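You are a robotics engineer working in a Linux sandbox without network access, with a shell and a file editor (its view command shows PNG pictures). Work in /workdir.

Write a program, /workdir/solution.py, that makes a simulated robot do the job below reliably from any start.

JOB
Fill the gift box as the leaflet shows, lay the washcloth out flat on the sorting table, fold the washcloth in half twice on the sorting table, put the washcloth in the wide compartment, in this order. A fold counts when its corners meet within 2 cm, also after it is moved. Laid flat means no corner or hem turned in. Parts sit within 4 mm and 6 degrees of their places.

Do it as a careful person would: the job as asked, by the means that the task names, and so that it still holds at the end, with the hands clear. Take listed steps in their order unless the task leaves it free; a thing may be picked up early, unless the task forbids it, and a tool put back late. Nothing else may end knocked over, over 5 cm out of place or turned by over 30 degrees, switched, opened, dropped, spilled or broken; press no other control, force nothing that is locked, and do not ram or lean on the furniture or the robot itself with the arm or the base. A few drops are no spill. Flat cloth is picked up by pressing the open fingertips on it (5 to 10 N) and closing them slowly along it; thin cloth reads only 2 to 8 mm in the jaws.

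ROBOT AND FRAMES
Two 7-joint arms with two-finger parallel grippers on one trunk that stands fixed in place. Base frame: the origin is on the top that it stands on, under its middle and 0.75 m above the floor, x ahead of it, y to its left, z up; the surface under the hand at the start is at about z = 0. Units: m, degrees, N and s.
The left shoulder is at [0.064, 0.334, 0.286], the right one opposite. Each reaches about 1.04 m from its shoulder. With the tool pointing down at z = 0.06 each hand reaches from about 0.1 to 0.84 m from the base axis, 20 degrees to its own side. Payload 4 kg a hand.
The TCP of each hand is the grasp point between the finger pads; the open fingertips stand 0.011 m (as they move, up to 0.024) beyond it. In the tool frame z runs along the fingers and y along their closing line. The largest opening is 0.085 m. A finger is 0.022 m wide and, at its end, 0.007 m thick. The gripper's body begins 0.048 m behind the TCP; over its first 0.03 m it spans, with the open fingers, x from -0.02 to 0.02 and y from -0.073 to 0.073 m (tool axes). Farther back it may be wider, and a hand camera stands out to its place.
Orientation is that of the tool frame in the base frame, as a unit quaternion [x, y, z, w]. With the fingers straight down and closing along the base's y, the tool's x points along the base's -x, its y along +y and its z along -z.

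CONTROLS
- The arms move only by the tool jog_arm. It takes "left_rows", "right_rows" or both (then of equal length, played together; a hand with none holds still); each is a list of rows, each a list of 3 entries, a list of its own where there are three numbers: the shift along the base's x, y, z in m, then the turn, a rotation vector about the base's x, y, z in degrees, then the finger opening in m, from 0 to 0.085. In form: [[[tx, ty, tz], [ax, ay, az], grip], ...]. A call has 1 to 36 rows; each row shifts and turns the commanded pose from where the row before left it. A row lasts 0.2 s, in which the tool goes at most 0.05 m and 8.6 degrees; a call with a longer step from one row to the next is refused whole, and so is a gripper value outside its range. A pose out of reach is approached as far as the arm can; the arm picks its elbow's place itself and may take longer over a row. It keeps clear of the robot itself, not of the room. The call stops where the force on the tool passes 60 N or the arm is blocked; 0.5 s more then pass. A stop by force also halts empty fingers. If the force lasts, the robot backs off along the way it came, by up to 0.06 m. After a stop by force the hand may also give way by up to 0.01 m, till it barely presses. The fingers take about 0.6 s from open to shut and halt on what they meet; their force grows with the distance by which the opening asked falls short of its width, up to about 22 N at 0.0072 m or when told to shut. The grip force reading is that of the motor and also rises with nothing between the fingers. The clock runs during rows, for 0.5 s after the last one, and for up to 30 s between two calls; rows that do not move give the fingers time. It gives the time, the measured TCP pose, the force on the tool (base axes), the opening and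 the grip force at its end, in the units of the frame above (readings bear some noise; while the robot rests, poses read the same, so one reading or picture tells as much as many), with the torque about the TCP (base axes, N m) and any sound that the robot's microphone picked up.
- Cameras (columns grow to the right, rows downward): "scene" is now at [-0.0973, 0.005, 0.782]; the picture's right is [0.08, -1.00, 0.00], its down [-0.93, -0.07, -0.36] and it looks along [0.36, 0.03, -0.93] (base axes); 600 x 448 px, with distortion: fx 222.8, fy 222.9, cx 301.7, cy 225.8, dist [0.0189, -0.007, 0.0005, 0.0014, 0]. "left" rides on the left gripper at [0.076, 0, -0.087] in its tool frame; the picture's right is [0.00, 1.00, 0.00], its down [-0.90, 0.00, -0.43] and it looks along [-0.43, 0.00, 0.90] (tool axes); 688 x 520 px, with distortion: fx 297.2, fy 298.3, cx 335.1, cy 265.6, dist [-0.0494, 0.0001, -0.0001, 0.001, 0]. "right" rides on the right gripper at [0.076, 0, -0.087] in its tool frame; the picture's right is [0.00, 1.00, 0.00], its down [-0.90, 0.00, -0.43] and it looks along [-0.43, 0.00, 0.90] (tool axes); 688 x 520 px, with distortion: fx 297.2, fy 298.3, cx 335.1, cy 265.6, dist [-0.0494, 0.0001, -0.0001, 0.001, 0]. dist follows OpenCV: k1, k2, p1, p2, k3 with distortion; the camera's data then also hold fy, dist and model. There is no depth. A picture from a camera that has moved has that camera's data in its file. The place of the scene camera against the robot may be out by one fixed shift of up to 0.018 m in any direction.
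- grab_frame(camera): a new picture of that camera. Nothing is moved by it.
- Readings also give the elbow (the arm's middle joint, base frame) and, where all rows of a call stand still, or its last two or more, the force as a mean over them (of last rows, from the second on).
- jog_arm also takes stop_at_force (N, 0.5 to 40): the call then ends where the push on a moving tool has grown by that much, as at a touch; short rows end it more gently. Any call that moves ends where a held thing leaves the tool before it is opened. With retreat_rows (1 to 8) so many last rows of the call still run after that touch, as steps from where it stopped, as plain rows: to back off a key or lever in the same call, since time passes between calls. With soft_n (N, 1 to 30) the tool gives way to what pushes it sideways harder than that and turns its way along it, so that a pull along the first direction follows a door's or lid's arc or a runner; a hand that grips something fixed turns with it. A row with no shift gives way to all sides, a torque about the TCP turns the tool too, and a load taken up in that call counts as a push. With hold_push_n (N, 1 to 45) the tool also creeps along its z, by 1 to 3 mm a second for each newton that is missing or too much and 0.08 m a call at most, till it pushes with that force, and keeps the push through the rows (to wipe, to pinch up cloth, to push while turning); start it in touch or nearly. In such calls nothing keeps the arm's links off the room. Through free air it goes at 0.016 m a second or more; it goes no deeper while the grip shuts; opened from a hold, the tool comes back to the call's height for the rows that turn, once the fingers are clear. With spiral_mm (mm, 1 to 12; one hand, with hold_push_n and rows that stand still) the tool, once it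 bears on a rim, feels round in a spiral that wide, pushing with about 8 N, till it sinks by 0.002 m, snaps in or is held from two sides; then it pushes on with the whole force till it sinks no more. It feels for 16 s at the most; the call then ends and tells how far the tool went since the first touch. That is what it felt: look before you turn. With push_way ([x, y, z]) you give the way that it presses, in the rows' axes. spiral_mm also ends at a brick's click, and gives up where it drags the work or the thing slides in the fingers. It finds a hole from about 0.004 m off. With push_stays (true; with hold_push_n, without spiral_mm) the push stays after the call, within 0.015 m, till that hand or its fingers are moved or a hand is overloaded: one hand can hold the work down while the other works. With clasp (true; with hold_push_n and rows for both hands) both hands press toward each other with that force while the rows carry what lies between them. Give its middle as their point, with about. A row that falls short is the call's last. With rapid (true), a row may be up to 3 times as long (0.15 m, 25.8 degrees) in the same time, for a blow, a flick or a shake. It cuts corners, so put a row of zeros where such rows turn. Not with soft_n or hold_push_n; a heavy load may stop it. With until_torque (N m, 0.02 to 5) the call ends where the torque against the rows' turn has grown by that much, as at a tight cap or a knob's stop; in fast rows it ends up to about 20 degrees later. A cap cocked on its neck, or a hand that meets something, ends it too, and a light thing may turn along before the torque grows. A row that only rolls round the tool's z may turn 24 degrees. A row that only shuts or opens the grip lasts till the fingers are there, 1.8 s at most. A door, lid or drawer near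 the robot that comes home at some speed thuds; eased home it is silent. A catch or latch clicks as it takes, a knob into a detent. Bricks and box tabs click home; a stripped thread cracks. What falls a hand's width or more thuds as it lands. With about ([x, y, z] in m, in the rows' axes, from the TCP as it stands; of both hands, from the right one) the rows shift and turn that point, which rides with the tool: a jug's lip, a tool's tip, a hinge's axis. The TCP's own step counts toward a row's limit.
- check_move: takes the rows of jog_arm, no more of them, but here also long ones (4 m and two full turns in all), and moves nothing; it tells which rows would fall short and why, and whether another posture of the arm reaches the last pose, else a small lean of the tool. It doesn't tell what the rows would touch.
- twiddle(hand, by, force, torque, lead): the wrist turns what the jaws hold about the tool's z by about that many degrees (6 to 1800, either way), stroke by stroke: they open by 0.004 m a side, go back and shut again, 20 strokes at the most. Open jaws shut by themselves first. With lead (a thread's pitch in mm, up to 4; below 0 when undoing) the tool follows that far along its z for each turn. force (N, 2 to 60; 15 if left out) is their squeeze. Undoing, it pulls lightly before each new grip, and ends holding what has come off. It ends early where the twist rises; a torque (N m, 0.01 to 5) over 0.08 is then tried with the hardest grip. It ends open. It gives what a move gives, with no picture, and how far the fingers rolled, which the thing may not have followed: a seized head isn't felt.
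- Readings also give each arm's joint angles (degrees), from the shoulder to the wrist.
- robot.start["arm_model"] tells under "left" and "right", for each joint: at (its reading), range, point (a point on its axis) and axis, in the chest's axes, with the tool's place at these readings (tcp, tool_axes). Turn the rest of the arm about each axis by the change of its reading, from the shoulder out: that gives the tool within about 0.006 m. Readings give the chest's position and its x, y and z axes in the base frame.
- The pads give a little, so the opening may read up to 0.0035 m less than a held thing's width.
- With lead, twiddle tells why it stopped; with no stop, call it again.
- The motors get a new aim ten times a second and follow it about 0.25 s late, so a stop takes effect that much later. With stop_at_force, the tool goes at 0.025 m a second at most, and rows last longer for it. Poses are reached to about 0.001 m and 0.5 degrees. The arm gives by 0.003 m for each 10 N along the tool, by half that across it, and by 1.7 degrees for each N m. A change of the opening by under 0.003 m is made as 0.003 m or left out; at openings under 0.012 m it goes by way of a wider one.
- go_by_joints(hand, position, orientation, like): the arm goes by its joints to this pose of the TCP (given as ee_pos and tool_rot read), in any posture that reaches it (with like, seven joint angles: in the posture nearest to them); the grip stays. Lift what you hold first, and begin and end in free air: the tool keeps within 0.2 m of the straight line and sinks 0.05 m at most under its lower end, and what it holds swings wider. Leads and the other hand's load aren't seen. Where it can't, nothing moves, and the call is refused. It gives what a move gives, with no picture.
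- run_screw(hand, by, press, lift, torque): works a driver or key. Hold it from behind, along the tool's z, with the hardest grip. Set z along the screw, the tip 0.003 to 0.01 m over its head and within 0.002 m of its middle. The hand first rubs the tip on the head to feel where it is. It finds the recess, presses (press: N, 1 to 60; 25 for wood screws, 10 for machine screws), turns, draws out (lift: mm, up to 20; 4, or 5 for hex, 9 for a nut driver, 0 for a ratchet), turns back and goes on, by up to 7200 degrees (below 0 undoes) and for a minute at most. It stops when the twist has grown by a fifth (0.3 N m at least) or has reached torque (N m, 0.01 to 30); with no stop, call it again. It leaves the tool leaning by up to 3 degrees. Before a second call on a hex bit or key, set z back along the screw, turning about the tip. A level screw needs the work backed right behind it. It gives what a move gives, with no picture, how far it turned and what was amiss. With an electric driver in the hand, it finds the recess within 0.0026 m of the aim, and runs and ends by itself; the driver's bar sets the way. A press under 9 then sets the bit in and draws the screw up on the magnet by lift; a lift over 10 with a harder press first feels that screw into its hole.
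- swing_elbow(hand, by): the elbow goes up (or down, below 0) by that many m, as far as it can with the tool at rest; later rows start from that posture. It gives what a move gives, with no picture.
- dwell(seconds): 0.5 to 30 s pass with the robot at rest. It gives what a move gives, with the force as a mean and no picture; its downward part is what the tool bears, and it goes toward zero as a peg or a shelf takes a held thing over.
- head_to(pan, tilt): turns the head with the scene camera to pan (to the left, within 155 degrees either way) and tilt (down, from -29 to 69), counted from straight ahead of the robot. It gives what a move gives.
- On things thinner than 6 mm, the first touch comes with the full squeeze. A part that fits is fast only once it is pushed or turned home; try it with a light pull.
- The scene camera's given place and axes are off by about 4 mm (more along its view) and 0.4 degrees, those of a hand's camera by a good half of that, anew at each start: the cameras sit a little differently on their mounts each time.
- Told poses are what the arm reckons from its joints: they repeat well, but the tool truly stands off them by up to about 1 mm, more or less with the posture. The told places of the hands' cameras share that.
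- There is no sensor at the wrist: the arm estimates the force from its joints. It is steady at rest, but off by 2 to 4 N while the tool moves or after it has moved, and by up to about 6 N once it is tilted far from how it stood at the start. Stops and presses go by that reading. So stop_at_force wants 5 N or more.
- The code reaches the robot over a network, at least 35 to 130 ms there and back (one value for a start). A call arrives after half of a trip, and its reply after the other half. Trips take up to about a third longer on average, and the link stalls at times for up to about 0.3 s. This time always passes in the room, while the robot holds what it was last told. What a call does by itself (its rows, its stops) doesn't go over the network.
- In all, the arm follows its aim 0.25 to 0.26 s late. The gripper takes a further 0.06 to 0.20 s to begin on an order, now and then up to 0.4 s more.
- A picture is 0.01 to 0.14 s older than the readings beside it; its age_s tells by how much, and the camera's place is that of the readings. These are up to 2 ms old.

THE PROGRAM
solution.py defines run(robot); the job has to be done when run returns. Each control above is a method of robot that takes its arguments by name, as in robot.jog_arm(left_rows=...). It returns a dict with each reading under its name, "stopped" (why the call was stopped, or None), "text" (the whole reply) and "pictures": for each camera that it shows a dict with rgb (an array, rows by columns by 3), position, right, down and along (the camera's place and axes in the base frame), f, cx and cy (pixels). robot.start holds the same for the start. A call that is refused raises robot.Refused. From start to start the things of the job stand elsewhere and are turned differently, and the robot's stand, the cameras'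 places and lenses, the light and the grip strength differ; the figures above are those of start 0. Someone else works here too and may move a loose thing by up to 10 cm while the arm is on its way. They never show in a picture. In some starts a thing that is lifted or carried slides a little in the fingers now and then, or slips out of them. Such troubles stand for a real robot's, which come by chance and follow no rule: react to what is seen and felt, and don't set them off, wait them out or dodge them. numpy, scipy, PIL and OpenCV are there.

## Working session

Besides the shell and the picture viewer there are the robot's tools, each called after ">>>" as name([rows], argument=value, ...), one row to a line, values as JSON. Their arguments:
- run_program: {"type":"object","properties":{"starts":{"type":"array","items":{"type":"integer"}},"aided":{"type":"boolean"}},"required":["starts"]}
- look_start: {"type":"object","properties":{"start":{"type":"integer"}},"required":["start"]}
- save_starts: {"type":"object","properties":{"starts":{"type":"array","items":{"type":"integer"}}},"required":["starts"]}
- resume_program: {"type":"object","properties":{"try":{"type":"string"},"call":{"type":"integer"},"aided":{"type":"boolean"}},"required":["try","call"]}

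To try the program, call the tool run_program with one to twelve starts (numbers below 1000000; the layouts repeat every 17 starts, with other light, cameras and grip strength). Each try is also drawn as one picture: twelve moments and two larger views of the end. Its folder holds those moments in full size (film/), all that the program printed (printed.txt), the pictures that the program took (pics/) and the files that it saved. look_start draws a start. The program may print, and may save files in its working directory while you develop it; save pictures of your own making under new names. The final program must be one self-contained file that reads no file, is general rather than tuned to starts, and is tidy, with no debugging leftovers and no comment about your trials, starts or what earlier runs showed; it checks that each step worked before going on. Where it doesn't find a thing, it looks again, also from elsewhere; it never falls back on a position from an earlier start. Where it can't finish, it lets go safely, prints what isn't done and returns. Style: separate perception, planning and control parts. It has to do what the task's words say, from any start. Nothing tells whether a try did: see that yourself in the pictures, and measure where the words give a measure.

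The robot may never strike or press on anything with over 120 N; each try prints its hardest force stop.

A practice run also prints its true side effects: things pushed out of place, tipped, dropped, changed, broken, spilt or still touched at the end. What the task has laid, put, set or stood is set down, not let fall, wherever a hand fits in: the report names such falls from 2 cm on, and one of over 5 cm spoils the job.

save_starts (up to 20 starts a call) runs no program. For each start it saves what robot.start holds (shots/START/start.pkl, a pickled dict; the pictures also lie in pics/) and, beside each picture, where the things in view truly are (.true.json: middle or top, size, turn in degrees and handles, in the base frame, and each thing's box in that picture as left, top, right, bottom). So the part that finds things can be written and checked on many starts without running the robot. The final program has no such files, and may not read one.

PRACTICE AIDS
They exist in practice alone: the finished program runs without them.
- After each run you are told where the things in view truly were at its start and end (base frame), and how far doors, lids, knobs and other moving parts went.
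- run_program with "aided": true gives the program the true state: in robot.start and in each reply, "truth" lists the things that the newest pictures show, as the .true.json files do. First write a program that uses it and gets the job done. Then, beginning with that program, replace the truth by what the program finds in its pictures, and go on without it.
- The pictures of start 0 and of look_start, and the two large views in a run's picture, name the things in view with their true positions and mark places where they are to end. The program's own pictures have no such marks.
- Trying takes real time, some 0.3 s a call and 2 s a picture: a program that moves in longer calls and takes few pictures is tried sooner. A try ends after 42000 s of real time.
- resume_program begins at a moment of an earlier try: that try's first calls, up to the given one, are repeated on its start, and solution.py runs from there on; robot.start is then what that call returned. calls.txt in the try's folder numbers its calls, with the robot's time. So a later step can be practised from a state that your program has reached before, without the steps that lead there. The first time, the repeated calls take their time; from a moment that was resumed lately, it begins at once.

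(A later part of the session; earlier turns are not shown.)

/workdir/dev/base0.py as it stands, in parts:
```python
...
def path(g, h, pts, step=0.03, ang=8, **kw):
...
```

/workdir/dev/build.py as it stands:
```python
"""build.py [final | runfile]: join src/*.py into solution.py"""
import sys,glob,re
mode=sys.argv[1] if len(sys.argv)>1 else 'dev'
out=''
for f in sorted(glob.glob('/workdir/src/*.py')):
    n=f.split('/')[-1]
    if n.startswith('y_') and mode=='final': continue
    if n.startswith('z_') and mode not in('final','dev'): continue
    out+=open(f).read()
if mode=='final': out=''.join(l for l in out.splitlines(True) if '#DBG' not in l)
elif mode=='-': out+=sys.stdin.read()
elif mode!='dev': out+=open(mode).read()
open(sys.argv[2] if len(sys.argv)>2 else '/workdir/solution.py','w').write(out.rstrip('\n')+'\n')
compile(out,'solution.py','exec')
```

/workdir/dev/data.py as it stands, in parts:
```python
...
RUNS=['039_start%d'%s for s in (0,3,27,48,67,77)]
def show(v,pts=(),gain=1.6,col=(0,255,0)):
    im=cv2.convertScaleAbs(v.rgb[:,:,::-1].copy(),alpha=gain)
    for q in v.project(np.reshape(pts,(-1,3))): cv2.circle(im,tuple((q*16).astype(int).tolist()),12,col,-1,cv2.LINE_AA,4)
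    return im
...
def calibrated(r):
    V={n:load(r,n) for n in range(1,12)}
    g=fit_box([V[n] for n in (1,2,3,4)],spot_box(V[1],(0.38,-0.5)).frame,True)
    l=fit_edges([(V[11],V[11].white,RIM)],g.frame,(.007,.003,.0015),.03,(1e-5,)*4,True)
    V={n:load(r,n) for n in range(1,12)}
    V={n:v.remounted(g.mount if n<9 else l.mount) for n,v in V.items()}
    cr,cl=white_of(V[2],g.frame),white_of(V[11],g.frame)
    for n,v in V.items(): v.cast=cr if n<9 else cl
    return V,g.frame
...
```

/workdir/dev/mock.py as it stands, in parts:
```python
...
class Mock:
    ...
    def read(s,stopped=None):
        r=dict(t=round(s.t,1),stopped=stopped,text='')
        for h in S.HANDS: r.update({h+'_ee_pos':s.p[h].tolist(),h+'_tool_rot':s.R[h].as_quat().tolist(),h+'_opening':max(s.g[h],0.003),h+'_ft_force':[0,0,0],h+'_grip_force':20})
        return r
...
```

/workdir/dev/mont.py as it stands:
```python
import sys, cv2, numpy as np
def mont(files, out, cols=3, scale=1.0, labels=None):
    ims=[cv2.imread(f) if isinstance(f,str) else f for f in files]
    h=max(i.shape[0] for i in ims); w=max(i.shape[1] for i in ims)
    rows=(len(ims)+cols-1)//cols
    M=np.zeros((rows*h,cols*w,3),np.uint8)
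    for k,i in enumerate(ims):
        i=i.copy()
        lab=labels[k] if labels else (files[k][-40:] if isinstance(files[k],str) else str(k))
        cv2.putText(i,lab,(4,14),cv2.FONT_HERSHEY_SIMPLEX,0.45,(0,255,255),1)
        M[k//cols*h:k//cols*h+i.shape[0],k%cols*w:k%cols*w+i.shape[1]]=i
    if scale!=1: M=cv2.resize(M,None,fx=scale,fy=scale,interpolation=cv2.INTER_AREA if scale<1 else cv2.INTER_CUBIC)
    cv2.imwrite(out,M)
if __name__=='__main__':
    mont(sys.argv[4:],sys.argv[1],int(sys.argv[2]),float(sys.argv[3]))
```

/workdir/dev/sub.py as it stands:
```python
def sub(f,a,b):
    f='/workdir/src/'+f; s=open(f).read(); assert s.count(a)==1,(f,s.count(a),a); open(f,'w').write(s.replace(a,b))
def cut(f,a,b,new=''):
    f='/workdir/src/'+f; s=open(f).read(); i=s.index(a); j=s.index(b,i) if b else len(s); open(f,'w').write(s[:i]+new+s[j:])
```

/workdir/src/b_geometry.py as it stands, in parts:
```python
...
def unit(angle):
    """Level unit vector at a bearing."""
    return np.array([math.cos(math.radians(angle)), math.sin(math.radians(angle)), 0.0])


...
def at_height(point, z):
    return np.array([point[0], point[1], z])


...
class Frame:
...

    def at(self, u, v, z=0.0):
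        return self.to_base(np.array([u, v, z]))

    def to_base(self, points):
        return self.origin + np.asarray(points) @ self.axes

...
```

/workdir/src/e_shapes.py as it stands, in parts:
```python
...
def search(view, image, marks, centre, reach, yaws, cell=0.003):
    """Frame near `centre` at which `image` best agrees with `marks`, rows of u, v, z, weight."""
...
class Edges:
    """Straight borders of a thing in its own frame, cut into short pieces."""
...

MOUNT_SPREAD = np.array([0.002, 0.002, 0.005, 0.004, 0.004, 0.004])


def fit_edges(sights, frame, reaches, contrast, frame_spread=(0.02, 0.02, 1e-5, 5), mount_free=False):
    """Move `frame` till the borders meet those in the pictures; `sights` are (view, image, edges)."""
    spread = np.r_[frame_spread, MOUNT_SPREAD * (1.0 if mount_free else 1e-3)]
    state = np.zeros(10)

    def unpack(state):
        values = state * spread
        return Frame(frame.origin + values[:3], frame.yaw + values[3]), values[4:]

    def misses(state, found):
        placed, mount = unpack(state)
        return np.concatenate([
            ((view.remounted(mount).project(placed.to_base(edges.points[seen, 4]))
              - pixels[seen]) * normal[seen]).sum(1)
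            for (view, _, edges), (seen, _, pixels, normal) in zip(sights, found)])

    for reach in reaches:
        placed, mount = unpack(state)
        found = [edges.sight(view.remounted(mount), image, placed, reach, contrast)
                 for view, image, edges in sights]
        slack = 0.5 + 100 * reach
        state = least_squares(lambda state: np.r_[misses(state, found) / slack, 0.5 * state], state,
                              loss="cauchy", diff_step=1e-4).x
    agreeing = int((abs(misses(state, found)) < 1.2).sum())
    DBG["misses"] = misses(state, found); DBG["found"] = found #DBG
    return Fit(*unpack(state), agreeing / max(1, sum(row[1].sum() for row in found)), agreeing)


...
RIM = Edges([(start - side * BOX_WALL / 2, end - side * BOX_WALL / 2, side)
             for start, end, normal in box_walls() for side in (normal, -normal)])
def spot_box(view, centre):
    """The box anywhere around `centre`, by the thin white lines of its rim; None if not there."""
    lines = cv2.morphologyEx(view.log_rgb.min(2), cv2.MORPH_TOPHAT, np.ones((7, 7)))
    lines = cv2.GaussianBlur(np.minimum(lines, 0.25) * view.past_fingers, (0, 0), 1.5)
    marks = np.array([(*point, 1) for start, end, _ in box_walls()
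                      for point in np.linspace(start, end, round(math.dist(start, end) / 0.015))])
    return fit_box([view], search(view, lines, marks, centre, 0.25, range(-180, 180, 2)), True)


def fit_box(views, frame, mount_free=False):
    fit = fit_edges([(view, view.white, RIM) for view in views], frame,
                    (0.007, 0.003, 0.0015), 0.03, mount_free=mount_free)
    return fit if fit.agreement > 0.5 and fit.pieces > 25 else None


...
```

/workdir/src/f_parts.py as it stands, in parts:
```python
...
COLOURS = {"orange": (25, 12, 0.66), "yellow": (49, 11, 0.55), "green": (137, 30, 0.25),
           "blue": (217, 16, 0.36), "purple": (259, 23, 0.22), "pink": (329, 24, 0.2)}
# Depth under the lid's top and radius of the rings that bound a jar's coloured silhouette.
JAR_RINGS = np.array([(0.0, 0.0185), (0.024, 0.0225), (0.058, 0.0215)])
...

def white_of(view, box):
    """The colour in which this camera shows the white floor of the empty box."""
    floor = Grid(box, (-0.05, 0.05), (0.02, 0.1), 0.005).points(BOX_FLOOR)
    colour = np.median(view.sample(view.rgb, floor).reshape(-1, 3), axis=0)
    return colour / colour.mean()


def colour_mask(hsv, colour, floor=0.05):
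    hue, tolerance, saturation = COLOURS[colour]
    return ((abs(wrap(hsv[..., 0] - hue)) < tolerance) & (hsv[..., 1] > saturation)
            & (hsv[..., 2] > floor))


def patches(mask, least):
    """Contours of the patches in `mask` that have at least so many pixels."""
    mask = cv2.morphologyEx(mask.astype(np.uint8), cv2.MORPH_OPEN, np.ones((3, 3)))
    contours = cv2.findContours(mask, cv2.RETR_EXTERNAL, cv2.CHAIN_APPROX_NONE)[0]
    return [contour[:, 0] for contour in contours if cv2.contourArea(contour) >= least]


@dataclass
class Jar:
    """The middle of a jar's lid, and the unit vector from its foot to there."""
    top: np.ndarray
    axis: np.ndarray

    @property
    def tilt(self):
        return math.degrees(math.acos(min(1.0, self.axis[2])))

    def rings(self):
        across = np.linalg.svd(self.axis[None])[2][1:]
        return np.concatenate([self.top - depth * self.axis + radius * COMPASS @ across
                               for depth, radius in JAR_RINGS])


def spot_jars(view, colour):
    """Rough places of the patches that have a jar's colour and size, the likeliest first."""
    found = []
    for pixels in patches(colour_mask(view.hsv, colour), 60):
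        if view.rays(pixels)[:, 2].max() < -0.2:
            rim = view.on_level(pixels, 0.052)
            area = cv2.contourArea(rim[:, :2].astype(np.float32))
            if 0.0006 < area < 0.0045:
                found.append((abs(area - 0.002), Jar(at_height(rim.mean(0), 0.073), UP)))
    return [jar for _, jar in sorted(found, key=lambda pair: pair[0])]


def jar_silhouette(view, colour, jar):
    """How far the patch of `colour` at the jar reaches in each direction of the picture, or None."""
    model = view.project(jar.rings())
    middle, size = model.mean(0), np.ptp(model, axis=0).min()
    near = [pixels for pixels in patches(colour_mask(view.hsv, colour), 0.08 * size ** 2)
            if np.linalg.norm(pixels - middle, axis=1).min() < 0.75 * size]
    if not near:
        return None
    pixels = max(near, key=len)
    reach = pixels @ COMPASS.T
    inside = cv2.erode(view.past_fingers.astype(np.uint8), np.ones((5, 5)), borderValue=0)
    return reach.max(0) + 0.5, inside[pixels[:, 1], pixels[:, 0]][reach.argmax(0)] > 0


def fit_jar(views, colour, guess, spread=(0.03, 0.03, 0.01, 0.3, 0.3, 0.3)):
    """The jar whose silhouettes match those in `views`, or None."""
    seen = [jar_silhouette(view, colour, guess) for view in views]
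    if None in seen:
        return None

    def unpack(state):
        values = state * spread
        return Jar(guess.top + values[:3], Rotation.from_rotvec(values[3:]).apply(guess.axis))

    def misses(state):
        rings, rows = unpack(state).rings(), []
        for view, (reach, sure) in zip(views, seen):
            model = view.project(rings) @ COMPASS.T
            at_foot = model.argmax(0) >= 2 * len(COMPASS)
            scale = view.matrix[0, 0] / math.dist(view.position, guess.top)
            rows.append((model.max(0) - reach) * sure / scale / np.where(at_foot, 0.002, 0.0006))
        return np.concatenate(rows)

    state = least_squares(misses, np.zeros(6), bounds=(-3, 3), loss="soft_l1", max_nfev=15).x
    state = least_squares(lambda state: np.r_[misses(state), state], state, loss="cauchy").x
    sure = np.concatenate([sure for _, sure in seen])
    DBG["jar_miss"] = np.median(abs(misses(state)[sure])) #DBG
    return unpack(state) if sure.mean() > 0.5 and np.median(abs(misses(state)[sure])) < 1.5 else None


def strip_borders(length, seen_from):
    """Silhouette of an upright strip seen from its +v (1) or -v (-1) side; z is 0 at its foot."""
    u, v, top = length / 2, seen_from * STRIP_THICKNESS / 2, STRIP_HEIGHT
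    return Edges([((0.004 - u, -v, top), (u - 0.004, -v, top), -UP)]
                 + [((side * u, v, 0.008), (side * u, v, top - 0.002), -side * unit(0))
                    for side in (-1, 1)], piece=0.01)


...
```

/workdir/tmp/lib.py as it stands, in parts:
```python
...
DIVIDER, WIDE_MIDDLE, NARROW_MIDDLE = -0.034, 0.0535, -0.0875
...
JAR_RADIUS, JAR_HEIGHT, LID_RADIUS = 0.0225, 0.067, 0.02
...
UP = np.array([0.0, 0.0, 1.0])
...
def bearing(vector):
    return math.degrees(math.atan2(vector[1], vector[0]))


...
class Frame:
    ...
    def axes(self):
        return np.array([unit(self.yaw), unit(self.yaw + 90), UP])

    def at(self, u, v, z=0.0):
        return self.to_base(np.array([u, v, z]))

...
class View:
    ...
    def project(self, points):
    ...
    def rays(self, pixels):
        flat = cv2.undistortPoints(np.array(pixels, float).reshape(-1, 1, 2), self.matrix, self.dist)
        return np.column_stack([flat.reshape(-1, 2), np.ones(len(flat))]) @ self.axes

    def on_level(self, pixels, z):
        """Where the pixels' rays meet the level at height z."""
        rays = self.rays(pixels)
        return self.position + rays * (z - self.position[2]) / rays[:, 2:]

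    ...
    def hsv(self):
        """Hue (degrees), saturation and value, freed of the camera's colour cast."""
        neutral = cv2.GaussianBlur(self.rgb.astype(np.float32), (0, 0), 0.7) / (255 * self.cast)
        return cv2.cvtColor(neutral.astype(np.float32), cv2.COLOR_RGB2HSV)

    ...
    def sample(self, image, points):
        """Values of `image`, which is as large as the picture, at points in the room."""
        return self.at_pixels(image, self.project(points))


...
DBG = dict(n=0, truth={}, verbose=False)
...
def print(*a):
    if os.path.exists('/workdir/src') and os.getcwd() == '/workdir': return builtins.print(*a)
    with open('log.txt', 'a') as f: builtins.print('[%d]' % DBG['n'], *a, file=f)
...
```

View /workdir/tmp/m.jpg

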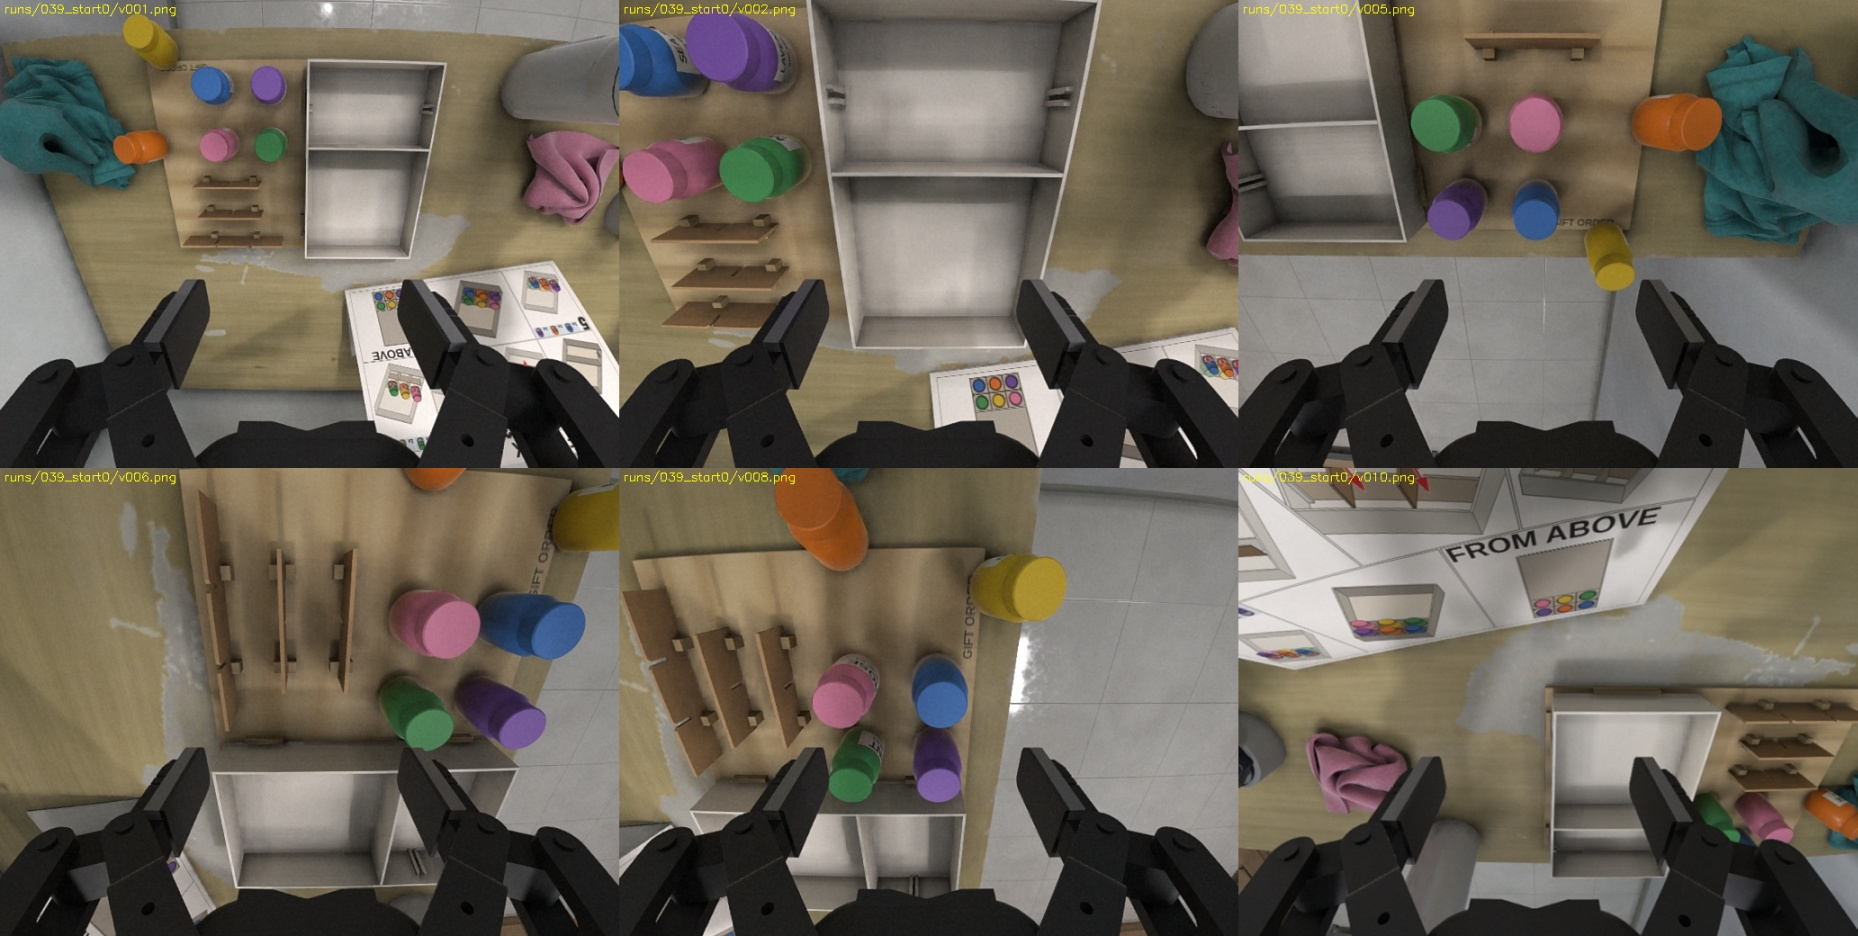

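```bash
cd /workdir && cat > tmp/t.py <<'E'
exec(open('/workdir/dev/data.py').read())
ims=[]
for r in ('039_start0','039_start48'):
    V,B=calibrated(r)
    for n,p in ((2,B.at(.082,NARROW_MIDDLE,.03)),(2,B.at(-.082,NARROW_MIDDLE,.03)),(3,B.at(.082,NARROW_MIDDLE,.03)),(4,B.at(-.082,NARROW_MIDDLE,.03)),(8,B.at(.185,.125,.03)),(8,B.at(.21,.025,.03))):
        v=V[n]; im=show(v,gain=1.6); x,y=(v.project(p)-40).clip(0).astype(int)
        ims.append(cv2.resize(im[y:y+80,x:x+80],(320,320),interpolation=cv2.INTER_CUBIC))
mont(ims,'tmp/m.jpg',6)
T=V[1].T
for k in ('long strip','short strip','gift box','pink jar'): print(T[k])
print([k for k in T])
E
python3 tmp/t.py
```

```text
[{'name': 'long strip', 'centre': [0.566, -0.481, 0.028], 'size': [0.17, 0.003, 0.04], 'yaw': -45.0, 'tilt': 0, 'foot_top_z': [0.008, 0.048]}]
[{'name': 'short strip', 'centre': [0.495, -0.552, 0.028], 'size': [0.102, 0.003, 0.04], 'yaw': -45.0, 'tilt': 0, 'foot_top_z': [0.008, 0.048]}, {'name': 'short strip', 'centre': [0.53, -0.516, 0.028], 'size': [0.102, 0.003, 0.04], 'yaw': -45.0, 'tilt': 0, 'foot_top_z': [0.008, 0.048]}]
[{'name': 'gift box', 'centre': [0.327, -0.419, 0.031], 'size': [0.178, 0.285, 0.05], 'yaw': -45.0, 'tilt': 0, 'foot_top_z': [0.006, 0.056]}]
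[{'name': 'pink jar', 'centre': [0.443, -0.591, 0.04], 'size': [0.045, 0.045, 0.067], 'yaw': -44.0, 'tilt': 0, 'foot_top_z': [0.006, 0.073]}]
['long strip', 'short strip', 'pink jar', 'yellow jar', 'green jar', 'purple jar', 'orange jar', 'blue jar', 'washcloth', 'sorting table', 'wide compartment', 'gift leaflet', 'gift box', 'gift board']
```

View /workdir/tmp/m.jpg

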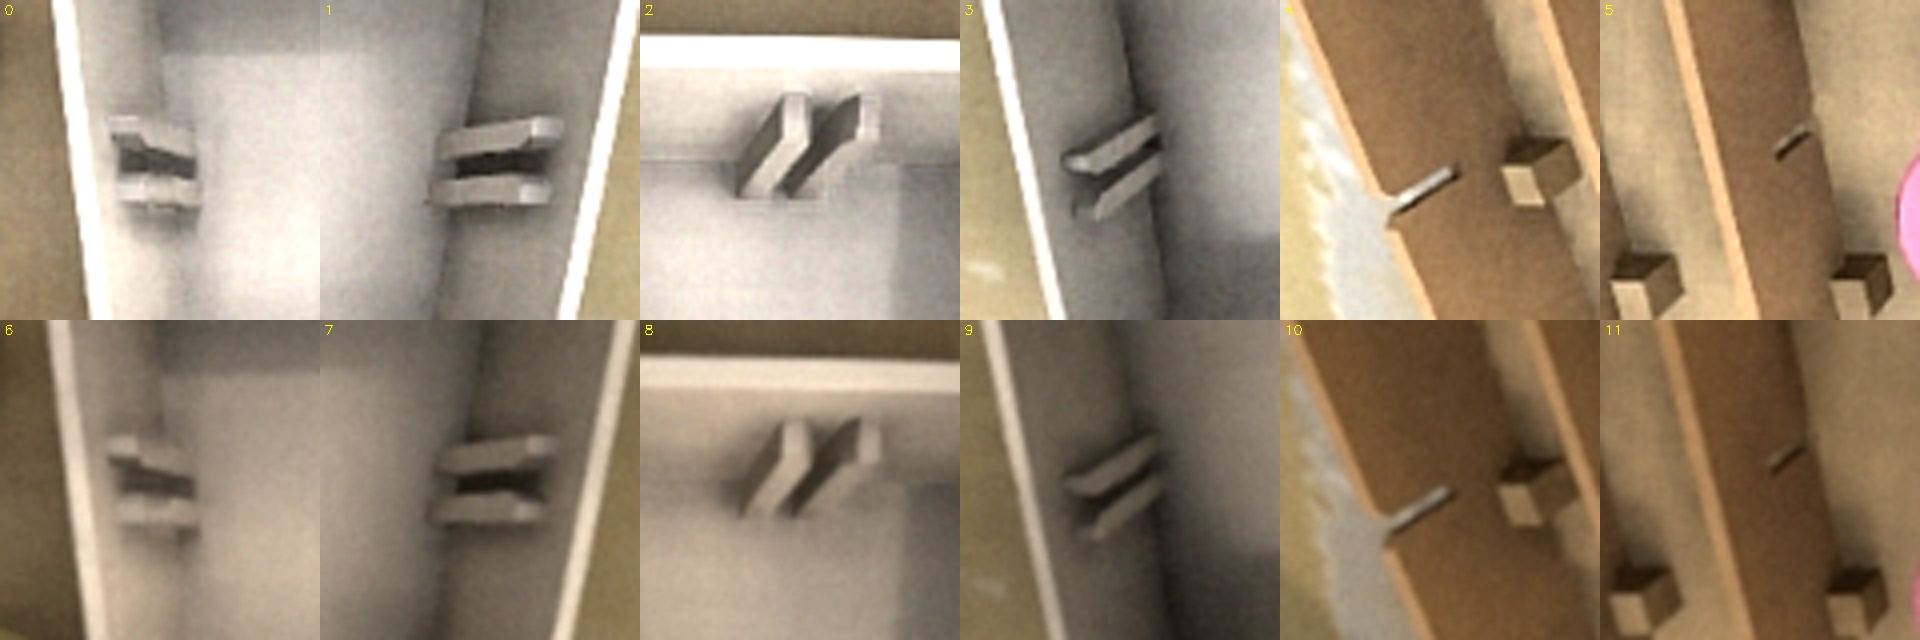

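```bash
cd /workdir && cat dev/sub.py && sed -i 's/^JAR_RINGS = .*/JAR_RINGS = np.array([(0.0, 0.019), (0.026, 0.0228), (0.046, 0.0201)])/' src/f_parts.py && cat > tmp/t.py <<'E'
exec(open('/workdir/dev/data.py').read())
for r in RUNS:
    V,B=calibrated(r); T=V[5].T
    for pair in ((5,8),(5,6),(1,8),(1,5,8)):
        out=[]
        for c in COLOURS:
            t=T[c+' jar'][0]; j=fit_jar([V[n] for n in pair],c,Jar(np.array(t['centre'])+[0.003,0.002,.033],UP))
            out.append('%s '%(c[0])+('None' if j is None else '%s t%.0f/%d@%.0f m%.1f'%((j.top-j.axis*.0335-t['centre'])@B.axes.T*1e3,j.tilt,t['tilt'],bearing(j.axis)+45,DBG['jar_miss'])))
        print(r[9:],pair,*out)
ims=[]
for r in RUNS[:4]:
    V,B=calibrated(r); T=V[5].T
    for n,c in ((5,'orange'),(5,'yellow'),(2,'purple'),(2,'pink'),(6,'blue'),(8,'green')):
        v=V[n]; im=show(v,gain=1.3); x,y=(v.project(T[c+' jar'][0]['centre'])-75).clip(0).astype(int)
        if im[y:y+150,x:x+150].size: ims.append(cv2.resize(im[y:y+150,x:x+150],(300,300),interpolation=cv2.INTER_CUBIC))
mont(ims[:18],'tmp/m.jpg',6)
E
python3 tmp/t.py
```

```text
def sub(f,a,b):
    f='/workdir/src/'+f; s=open(f).read(); assert s.count(a)==1,(f,s.count(a),a); open(f,'w').write(s.replace(a,b))
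def cut(f,a,b,new=''):
    f='/workdir/src/'+f; s=open(f).read(); i=s.index(a); j=s.index(b,i) if b else len(s); open(f,'w').write(s[:i]+new+s[j:])
0 (5, 8) o [-1.9 -1.5 -0.5] t23/14@8 m0.7 y [-0.3  2.4 -1.4] t19/12@-88 m1.0 g [ 0.2 -1.1 -0.1] t2/0@14 m0.4 b [ 0.3 -0.7 -0.8] t0/0@64 m0.2 p [2.  0.1 0.1] t2/0@181 m0.4 p [-0.  -0.   0.8] t3/0@-41 m0.3
0 (5, 6) o None y [  0.2   4.3 -20.2] t12/12@-117 m0.4 g [ 0.  -1.3 -0.5] t2/0@32 m0.4 b [ 0.1 -0.1 -0.4] t1/0@-37 m0.2 p [1.7 0.5 0.3] t1/0@154 m0.3 p [ 0.1 -0.4  0.6] t3/0@67 m0.3
0 (1, 8) o [-1.8 -1.2 -2.1] t23/14@11 m1.0 y [-1.3  2.7 -0.2] t16/12@-80 m1.1 g [-0.  -0.6  0.3] t3/0@-1 m0.5 b [ 0.2 -0.6 -0.9] t0/0@205 m0.3 p [ 1.2  0.  -0. ] t2/0@198 m0.4 p [-1.3  0.1 -0.8] t3/0@7 m0.4
0 (1, 5, 8) o [-1.7 -1.2 -0.9] t22/14@8 m1.3 y [-1.3  2.8 -0.2] t17/12@-79 m1.2 g [ 0.1 -0.8  0.3] t2/0@3 m0.4 b [ 0.2 -0.6 -1. ] t0/0@-129 m0.3 p [ 1.4 -0.  -0.2] t1/0@178 m0.5 p [ 0.  -0.3 -0.5] t1/0@73 m0.5
3 (5, 8) o [-0.1  0.  -1.7] t1/0@7 m0.3 y [-0.7  4.7 -0.5] t31/16@-85 m1.3 g [-0.7 -0.5 -0.6] t1/0@39 m0.3 b [ 0.2  0.5 -1.1] t0/0@101 m0.3 p [ 0.9  0.2 -0.6] t3/0@164 m0.3 p [-0.5 -0.3  0.7] t3/0@-10 m0.3
3 (5, 6) o [-0.3  0.2 -1.6] t2/0@-10 m0.3 y None g [-0.6 -0.7  0.1] t2/0@43 m0.2 b [ 0.1  0.7 -0.5] t1/0@-25 m0.2 p [ 0.6  0.5 -0.1] t1/0@133 m0.3 p [-0.3 -0.7  1.3] t3/0@56 m0.3
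3 (1, 8) o [-0.3 -0.3 -1.9] t1/0@17 m0.5 y None g [-0.8 -0.3  0.1] t6/0@-34 m0.5 b [ 4.5 -4.7 -1.6] t31/0@134 m0.8 p [ 0.2  0.5 -0.4] t1/0@-116 m0.4 p [-1.2 -0.6 -0.1] t4/0@6 m0.5
3 (1, 5, 8) o [-0.3 -0.2 -1.8] t2/0@13 m0.4 y None g [-0.3 -0.7 -0.7] t1/0@105 m0.4 b [-0.1  0.2 -1.2] t1/0@7 m0.4 p [ 0.4  0.5 -0.6] t1/0@217 m0.4 p [-0.5 -0.4  0.2] t2/0@-5 m0.4
27 (5, 8) o [-0.  -0.5 -2.9] t2/0@61 m0.3 y [ 0.7  2.5 -1.3] t22/14@-90 m1.1 g [-0.7 -0.5 -1.1] t1/0@153 m0.4 b [-0.1 -0.2 -1.7] t0/0@149 m0.4 p [ 0.7  0.1 -0.3] t3/0@187 m0.6 p [-0.1  0.   0.2] t3/0@-23 m0.3
27 (5, 6) o [ 0.9 -0.6 -1.7] t3/0@139 m0.3 y [  0.2   7.9 -17. ] t14/14@-122 m0.4 g [ 0.  -0.6  2.6] t2/0@22 m0.4 b [ 0.1  0.9 -0.5] t1/0@-68 m0.5 p [1.3 1.5 0.5] t3/0@219 m0.3 p [ 0.1 -0.4  0.9] t4/0@40 m0.3
27 (1, 8) o [ 0.1 -0.9 -2.7] t2/0@78 m0.3 y [ 0.5  3.  -0.7] t20/14@-89 m1.2 g [-1.3 -1.3  0. ] t4/0@32 m0.5 b [ 0.1  0.  -1.1] t1/0@210 m0.4 p [-0.6  0.1  0.1] t2/0@-45 m0.5 p [-0.7 -0.1 -0.4] t3/0@-2 m0.4
27 (1, 5, 8) o [ 0.1 -0.6 -2.7] t2/0@73 m0.3 y [-0.1  3.4 -0.2] t21/14@-86 m1.4 g [-0.8 -0.8  0.5] t2/0@35 m0.5 b [-0.2  0.2 -1.4] t1/0@-71 m0.4 p [-0.5 -0.   0. ] t1/0@0 m0.7 p [-0.2 -0.  -0.1] t2/0@-13 m0.3
48 (5, 8) o [ 0.2  1.3 -2.3] t2/0@13 m0.3 y [-1.7  3.   1. ] t21/15@-13 m1.1 g [-1.4  0.9 -0.8] t1/0@21 m0.6 b [ 0.2  0.4 -1. ] t0/0@101 m0.3 p [ 1.7  1.3 -0.4] t3/0@171 m0.4 p [0.1 0.5 0.2] t2/0@-31 m0.3
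48 (5, 6) o [-0.4  1.7 -2.3] t3/0@-14 m0.3 y None g [-0.8  0.9  1.9] t4/0@28 m0.4 b [ 0.1  1.1 -0.8] t1/0@-62 m0.3 p [ 1.2  1.7 -0. ] t1/0@163 m0.4 p [ 0.   0.6 -0.8] t1/0@-49 m0.3
48 (1, 8) o [-0.2  1.  -2.7] t2/0@21 m0.5 y [-1.7  3.2  2. ] t20/15@-12 m1.1 g [-1.4  0.4  0.4] t5/0@2 m0.5 b [ 0.4  0.3 -0.8] t0/0@147 m0.4 p [0.2 0.9 0.1] t2/0@12 m0.5 p [-0.2  0.1 -0.2] t2/0@7 m0.4
48 (1, 5, 8) o [-0.2  1.2 -2.7] t3/0@12 m0.5 y [-1.6  3.   1.6] t19/15@-11 m1.2 g [-0.9  0.4  0.2] t3/0@54 m0.6 b [ 0.1  0.4 -1. ] t0/0@17 m0.3 p [0.3 0.9 0. ] t2/0@27 m0.6 p [0.  0.3 0.1] t1/0@-13 m0.4
67 (5, 8) o [-1.  -0.7 -1.7] t3/0@27 m0.4 y [-1.4  1.7 -1.6] t5/0@-72 m0.4 g [-2.  -1.3 -0.7] t4/0@19 m0.5 b [-0.3 -1.6 -0.8] t4/0@72 m0.4 p [ 0.5 -1.2 -0.1] t3/0@88 m0.3 p [-0.1 -1.   0.7] t2/0@-20 m0.2
67 (5, 6) o [-0.6 -0.2 -5. ] t8/0@5 m0.4 y [-2.2  4.1 -4.7] t21/0@-62 m1.1 g [-2.3 -2.3 -1. ] t6/0@41 m0.6 b [ 0.1 -3.9 -2.4] t6/0@85 m0.4 p [-0.4 -2.2 -1.5] t4/0@72 m0.3 p [-0.  -1.5 -0.3] t4/0@67 m0.2
67 (1, 8) o [-0.8 -0.4 -2.9] t3/0@44 m0.5 y [-1.6  1.4 -0.5] t4/0@-63 m0.4 g [-0.7 -0.5  0.2] t2/0@-1 m0.6 b [-0.5 -1.5 -1.3] t3/0@69 m0.3 p [-0.2 -0.9 -1.1] t2/0@85 m0.4 p [-1.1 -0.5 -0.8] t2/0@10 m0.4
67 (1, 5, 8) o [-1.3 -0.6 -1.7] t4/0@19 m0.6 y [-1.7  1.8 -0.8] t5/0@-66 m0.6 g [-1.1 -1.2  0.2] t3/0@25 m0.5 b [-0.3 -1.7 -1.3] t3/0@74 m0.3 p [-0.1 -1.1 -1.1] t2/0@82 m0.4 p [-0.  -1.2 -0.6] t2/0@97 m0.4
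77 (5, 8) o [-1.2 -0.5 -2.4] t2/0@2 m0.4 y [-2.7 -0.2  0.1] t22/16@0 m1.1 g [-1.4 -0.3 -0.5] t2/0@12 m0.4 b [-0.8  0.1 -0.7] t0/0@57 m0.3 p [ 0.   0.1 -0. ] t3/0@181 m0.4 p [-0.8  0.   0.8] t4/0@-24 m0.2
77 (5, 6) o [-1.3 -0.2 -1.8] t2/0@-13 m0.4 y None g [-1.1 -0.4 -0.3] t2/0@34 m0.3 b [-1.   0.5 -1.2] t1/0@-55 m0.2 p [-0.3  0.8 -0.5] t2/0@-132 m0.4 p [-0.6 -0.4  0.6] t3/0@48 m0.2
77 (1, 8) o [-1.4 -0.4 -3.2] t2/0@24 m0.5 y [-5.6  0.1  4. ] t26/16@2 m1.2 g [-1.4 -0.3 -0. ] t2/0@33 m0.4 b [-0.9 -0.  -1.2] t1/0@164 m0.3 p [-1.3  0.1 -0.2] t0/0@-57 m0.4 p [-1.6  0.1 -0.5] t3/0@4 m0.4
77 (1, 5, 8) o [-1.4 -0.5 -2.9] t2/0@20 m0.5 y [-4.2  0.1  2.1] t25/16@2 m1.2 g [-1.3 -0.2 -0. ] t2/0@19 m0.4 b [-0.9 -0.  -1.3] t0/0@150 m0.3 p [-1.1  0.  -0.2] t0/0@210 m0.5 p [-0.7 -0.2 -0.3] t1/0@31 m0.4
```

View /workdir/tmp/m.jpg

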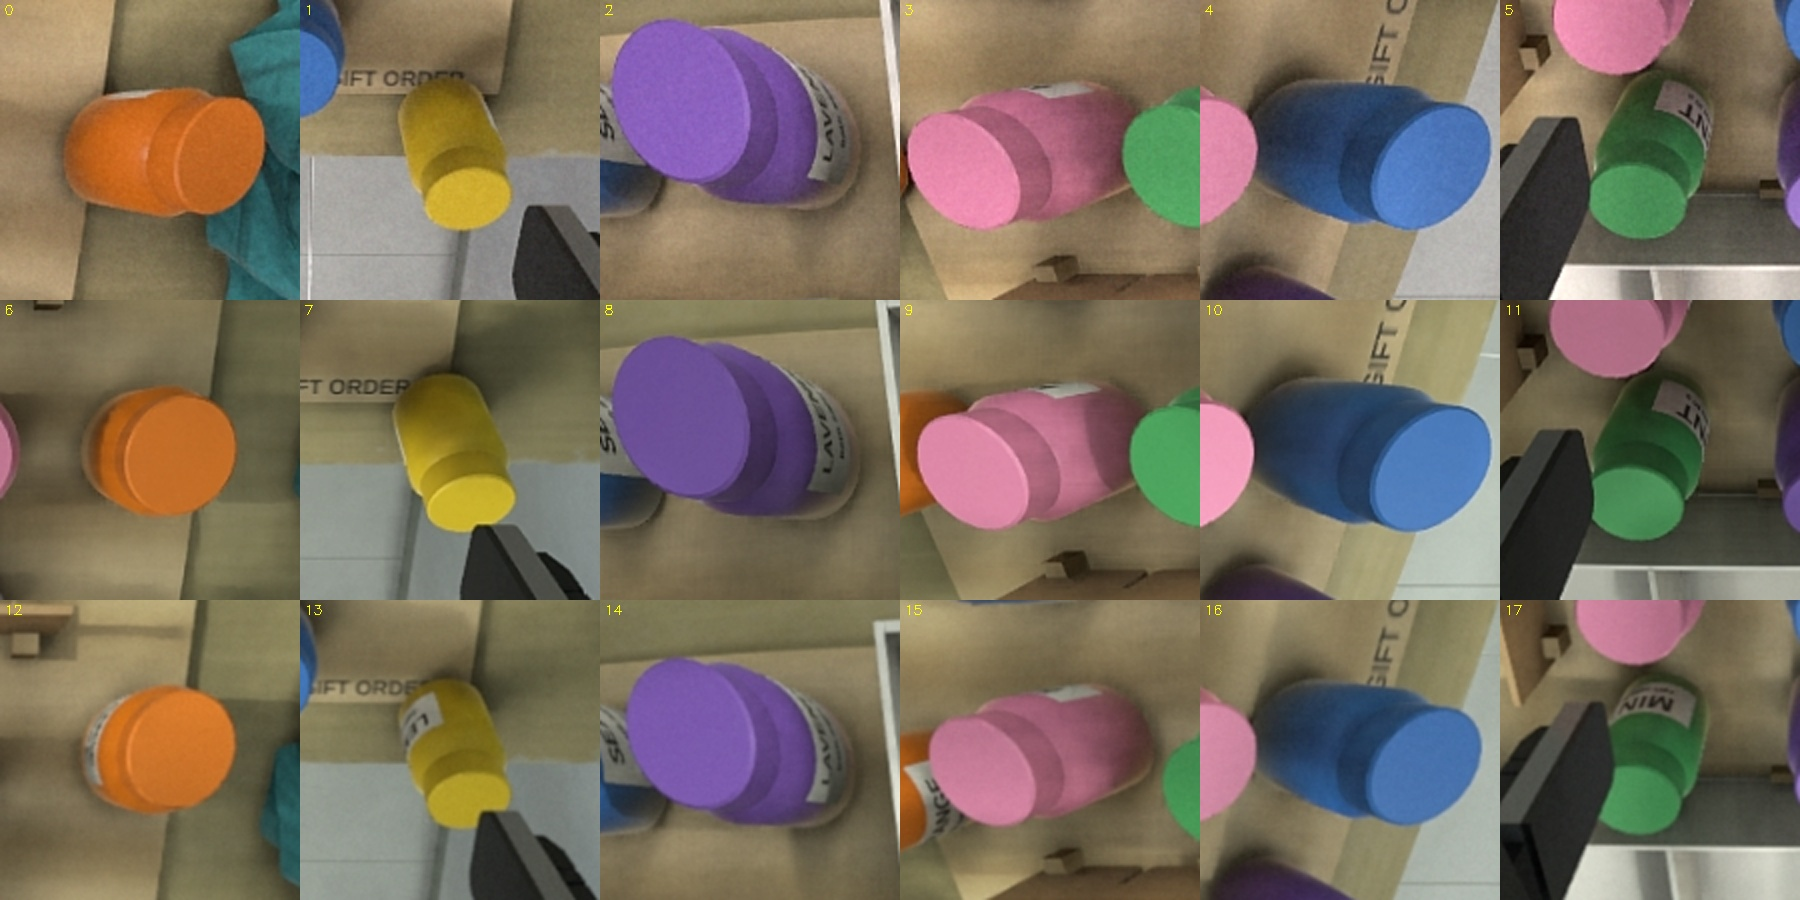

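```bash
cd /workdir && cat > tmp/ed.py <<'E'
import sys; sys.path.insert(0,'/workdir/dev')
from sub import *
cut('b_geometry.py','@dataclass\nclass Frame:','    def at(self, u, v','''@dataclass
class Frame:
    """A frame with u along its yaw, v to the left of that and z up.

    `lean` is a level vector: the way its z leans, as long as the angle.
    """
    origin: np.ndarray
    yaw: float
    lean: np.ndarray = (0.0, 0.0, 0.0)

    @property
    def tilt(self):
        return math.hypot(*self.lean)

    @property
    def axes(self):
        level = np.array([unit(self.yaw), unit(self.yaw + 90), UP])
        if not self.tilt:
            return level
        return Rotation.from_rotvec(np.cross(UP, self.lean), degrees=True).apply(level)

    def moved(self, shift, turn=0.0, pitch=0.0, roll=0.0):
        """Shifted along its own axes, turned, and leant toward its u and its v."""
        return Frame(self.to_base(shift), self.yaw + turn,
                     self.lean + pitch * unit(self.yaw) + roll * unit(self.yaw + 90))

''')
cut('e_shapes.py','def fit_edges','    def misses','''def fit_edges(sights, frame, reaches, contrast, play=LEVEL_PLAY, mount_free=False):
    """Move `frame` till the borders meet those in the pictures; `sights` are (view, image, edges).

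    `play` tells how far the frame may be off, in the order of Frame.moved.
    """
    spread = np.r_[play, MOUNT_SPREAD * mount_free]
    free = np.flatnonzero(spread)
    state = np.zeros(len(free))

    def unpack(state):
        values = np.zeros(len(spread))
        values[free] = state * spread[free]
        return frame.moved(values[:3], *values[3:6]), values[6:]

''')
sub('e_shapes.py','MOUNT_SPREAD = np.array([0.002, 0.002, 0.005, 0.004, 0.004, 0.004])\n','MOUNT_SPREAD = np.array([0.002, 0.002, 0.005, 0.004, 0.004, 0.004])\nLEVEL_PLAY, NO_PLAY = (0.02, 0.02, 0, 5, 0, 0), (0,) * 6\n')
sub('e_shapes.py','''loss="cauchy", diff_step=1e-4).x''','''loss="cauchy").x''')
sub('e_shapes.py','''def fit_box(views, frame, mount_free=False):
    fit = fit_edges([(view, view.white, RIM) for view in views], frame,
                    (0.007, 0.003, 0.0015), 0.03, mount_free=mount_free)
''','''def fit_box(views, frame, play=LEVEL_PLAY, mount_free=False):
    fit = fit_edges([(view, view.white, RIM) for view in views], frame,
                    (0.007, 0.003, 0.0015), 0.03, play, mount_free)
''')
sub('e_shapes.py','''    return fit_box([view], search(view, lines, marks, centre, 0.25, range(-180, 180, 2)), True)''','''    frame = search(view, lines, marks, centre, 0.25, range(-180, 180, 2))
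    return fit_box([view], frame, mount_free=True)''')
cut('f_parts.py','# Depth under the lid','def white_of','''ROUND = np.array([unit(angle) for angle in range(0, 361, 15)])
LID_BORDER = Edges([(LID_RADIUS * a, LID_RADIUS * b, -unit(bearing(a + b)))
                    for a, b in zip(ROUND, ROUND[1:])])


''')
cut('f_parts.py','@dataclass\nclass Jar:','def strip_borders','''def spot_jars(view, colour):
    """Rough places of the patches that have a jar's colour and size, the likeliest first."""
    found = []
    for pixels in patches(colour_mask(view.hsv, colour), 60):
        if view.rays(pixels)[:, 2].max() < -0.2:
            rim = view.on_level(pixels, 0.06)
            area = cv2.contourArea(rim[:, :2].astype(np.float32))
            if 0.0006 < area < 0.0045:
                found.append((abs(area - 0.002), rim.mean(0)))
    return [place for _, place in sorted(found, key=lambda pair: pair[0])]


def spot_lid(view, colour, centre, z, reach=0.03):
    """Frame on top of the brightest disc of `colour` at about the height `z`."""
    bright = view.hsv[..., 2] ** 2 * colour_mask(view.hsv, colour)
    marks = np.array([(*(radius * way[:2]), z, weight) for way in ROUND[1:]
                      for radius, weight in ((0.009, 0.5), (0.0165, 1), (0.0235, -1))])
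    return Frame(at_height(search(view, bright, marks, centre, reach, [0], 0.001).origin, z), 0.0)


def fit_lid(views, colour, lid, play=(0.01, 0.01, 0.005, 0, 15, 15)):
    """The frame on top of the jar's lid near `lid`, by the lid's rim in `views`; or None."""
    sights = []
    for view in views:
        middle = lid.to_base(0.01 * ROUND)
        if view.sample(colour_mask(view.hsv, colour) & view.past_fingers, middle).mean() < 0.9:
            return None
        own = np.median(view.sample(view.log_rgb, middle), axis=0)
        sights.append((view, -np.sqrt(np.linalg.norm(view.log_rgb - own, axis=2) + 0.3), LID_BORDER))
    fit = fit_edges(sights, lid, (0.004, 0.002, 0.001), 0.02, play)
    DBG["lid_fit"] = fit #DBG
    return fit.frame if fit.pieces > 0.7 * len(views) * len(LID_BORDER.points) else None


''')
E
python3 tmp/ed.py
sed -i 's/spot_box(V\[1\],(0.38,-0.5)).frame,True)/spot_box(V[1],(0.38,-0.5)).frame,mount_free=True)/; s/    l=fit_edges.*/    l=fit_box([V[11]],g.frame,NO_PLAY,True)/' dev/data.py
cat > tmp/t.py <<'E'
exec(open('/workdir/dev/data.py').read())
import time
E=[]
for r in RUNS:
    V,B=calibrated(r); T=V[5].T
    for pair in ((5,8),(5,),(8,),(1,6)):
        out=[]
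        for c in COLOURS:
            t=T[c+' jar'][0]; t0=time.time(); g=spot_lid(V[pair[-1]],c,np.array(t['centre'])+[0.01,0.01,0],0.071); j=fit_lid([V[n] for n in pair],c,g)
            if j is not None: E.append([len(pair),t['tilt'],j.tilt,*((j.at(0,0,-.0335)-t['centre'])*1e3)])
            out.append('%s '%(c[0])+('None' if j is None else '%s t%.0f/%d@%.0f n%d'%((j.at(0,0,-.0335)-t['centre'])@B.axes.T*1e3,j.tilt,t['tilt'],bearing(j.lean)+45,DBG['lid_fit'].pieces)))
        if r in RUNS[:3]: print(r[9:],pair,*out,'%.2f'%(time.time()-t0))
E=np.array(E)
for k in (1,2):
    e=E[E[:,0]==k]; print(k,len(e),np.percentile(abs(e[:,2]-e[:,1]),[50,90,100]),e[:,3:].mean(0),e[:,3:].std(0))
E
python3 tmp/t.py
```

```text
0 (5, 8) o None y None g None b [ 1.2  3.2 -3.5] t10/0@-109 n35 p None p None 0.09
0 (5,) o [ 7.7 -1.7 -4. ] t3/14@108 n19 y None g [ -6.5  -1.  -18.9] t2/0@-28 n24 b [  2.6  -5.5 -16. ] t5/0@207 n24 p [ -5.4  -7.2 -19. ] t1/0@198 n23 p [  5.1  -2.2 -10.1] t10/0@166 n21 0.04
0 (8,) o None y [  1.5  -4.7 -13.6] t14/12@-106 n23 g None b [ -8.   -1.7 -16.5] t2/0@-65 n23 p [-13.3  -1.5 -16.4] t0/0@-134 n24 p [ -4.8   5.3 -12.3] t3/0@-114 n23 0.04
0 (1, 6) o None y None g None b None p None p None 0.08
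3 (5, 8) o None y None g None b [ 1.8  3.8 -3.3] t10/0@-119 n36 p [ 1.   1.6 -3.4] t6/0@214 n36 p [ 2.9  4.8 -3.8] t12/0@-128 n38 0.10
3 (5,) o [  6.2   0.1 -12.8] t5/0@201 n23 y None g [ -6.8  -0.4 -18.2] t1/0@-79 n24 b [  2.8  -4.5 -14.6] t6/0@196 n24 p [ -7.8  -8.  -20.6] t1/0@12 n24 p [ 0.7  3.  -9. ] t7/0@-114 n22 0.04
3 (8,) o [  3.    4.6 -13.1] t7/0@182 n20 y [  2.5  -8.  -10.7] t3/16@174 n21 g None b [ -5.9   1.  -13.4] t4/0@-96 n24 p [-10.1  -0.4 -12.8] t1/0@220 n24 p [ -4.9   4.8 -12.9] t2/0@219 n24 0.03
3 (1, 6) o None y None g None b None p None p None 0.11
27 (5, 8) o None y None g None b [-0.1  3.8 -4.5] t10/0@-103 n37 p [-0.7  1.5 -4.5] t6/0@-128 n35 p [ 4.  3. -3.] t10/0@213 n39 0.09
27 (5,) o [ -5.2 -14.6  32.6] t32/0@125 n22 y None g [ -3.6  -0.2 -14. ] t3/0@190 n22 b [  1.5  -5.8 -18.4] t5/0@205 n24 p [ -7.9  -8.1 -20.6] t1/0@36 n23 p [ 5.9  6.4 -0.6] t16/0@-133 n21 0.04
27 (8,) o [  3.6   6.8 -15.1] t7/0@198 n23 y [  1.6  -8.6 -10.2] t2/14@144 n20 g None b [ -8.5  -0.9 -16.4] t2/0@-51 n23 p [-14.5  -1.5 -16.9] t0/0@-78 n24 p [ -3.7   4.4 -11.7] t3/0@-132 n23 0.04
27 (1, 6) o None y None g None b [-0.1  2.1 -1.5] t6/0@-102 n36 p None p [ 1.2  2.9 -1.5] t7/0@-111 n34 0.07
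1 58 [ 2.8 10.6 32.2] [ -2.6   0.8 -13.4] [5.5 5.4 7.3]
2 20 [ 7.9 11.6 13.7] [ 2.4  1.1 -3.5] [2.3 1.6 0.8]
```

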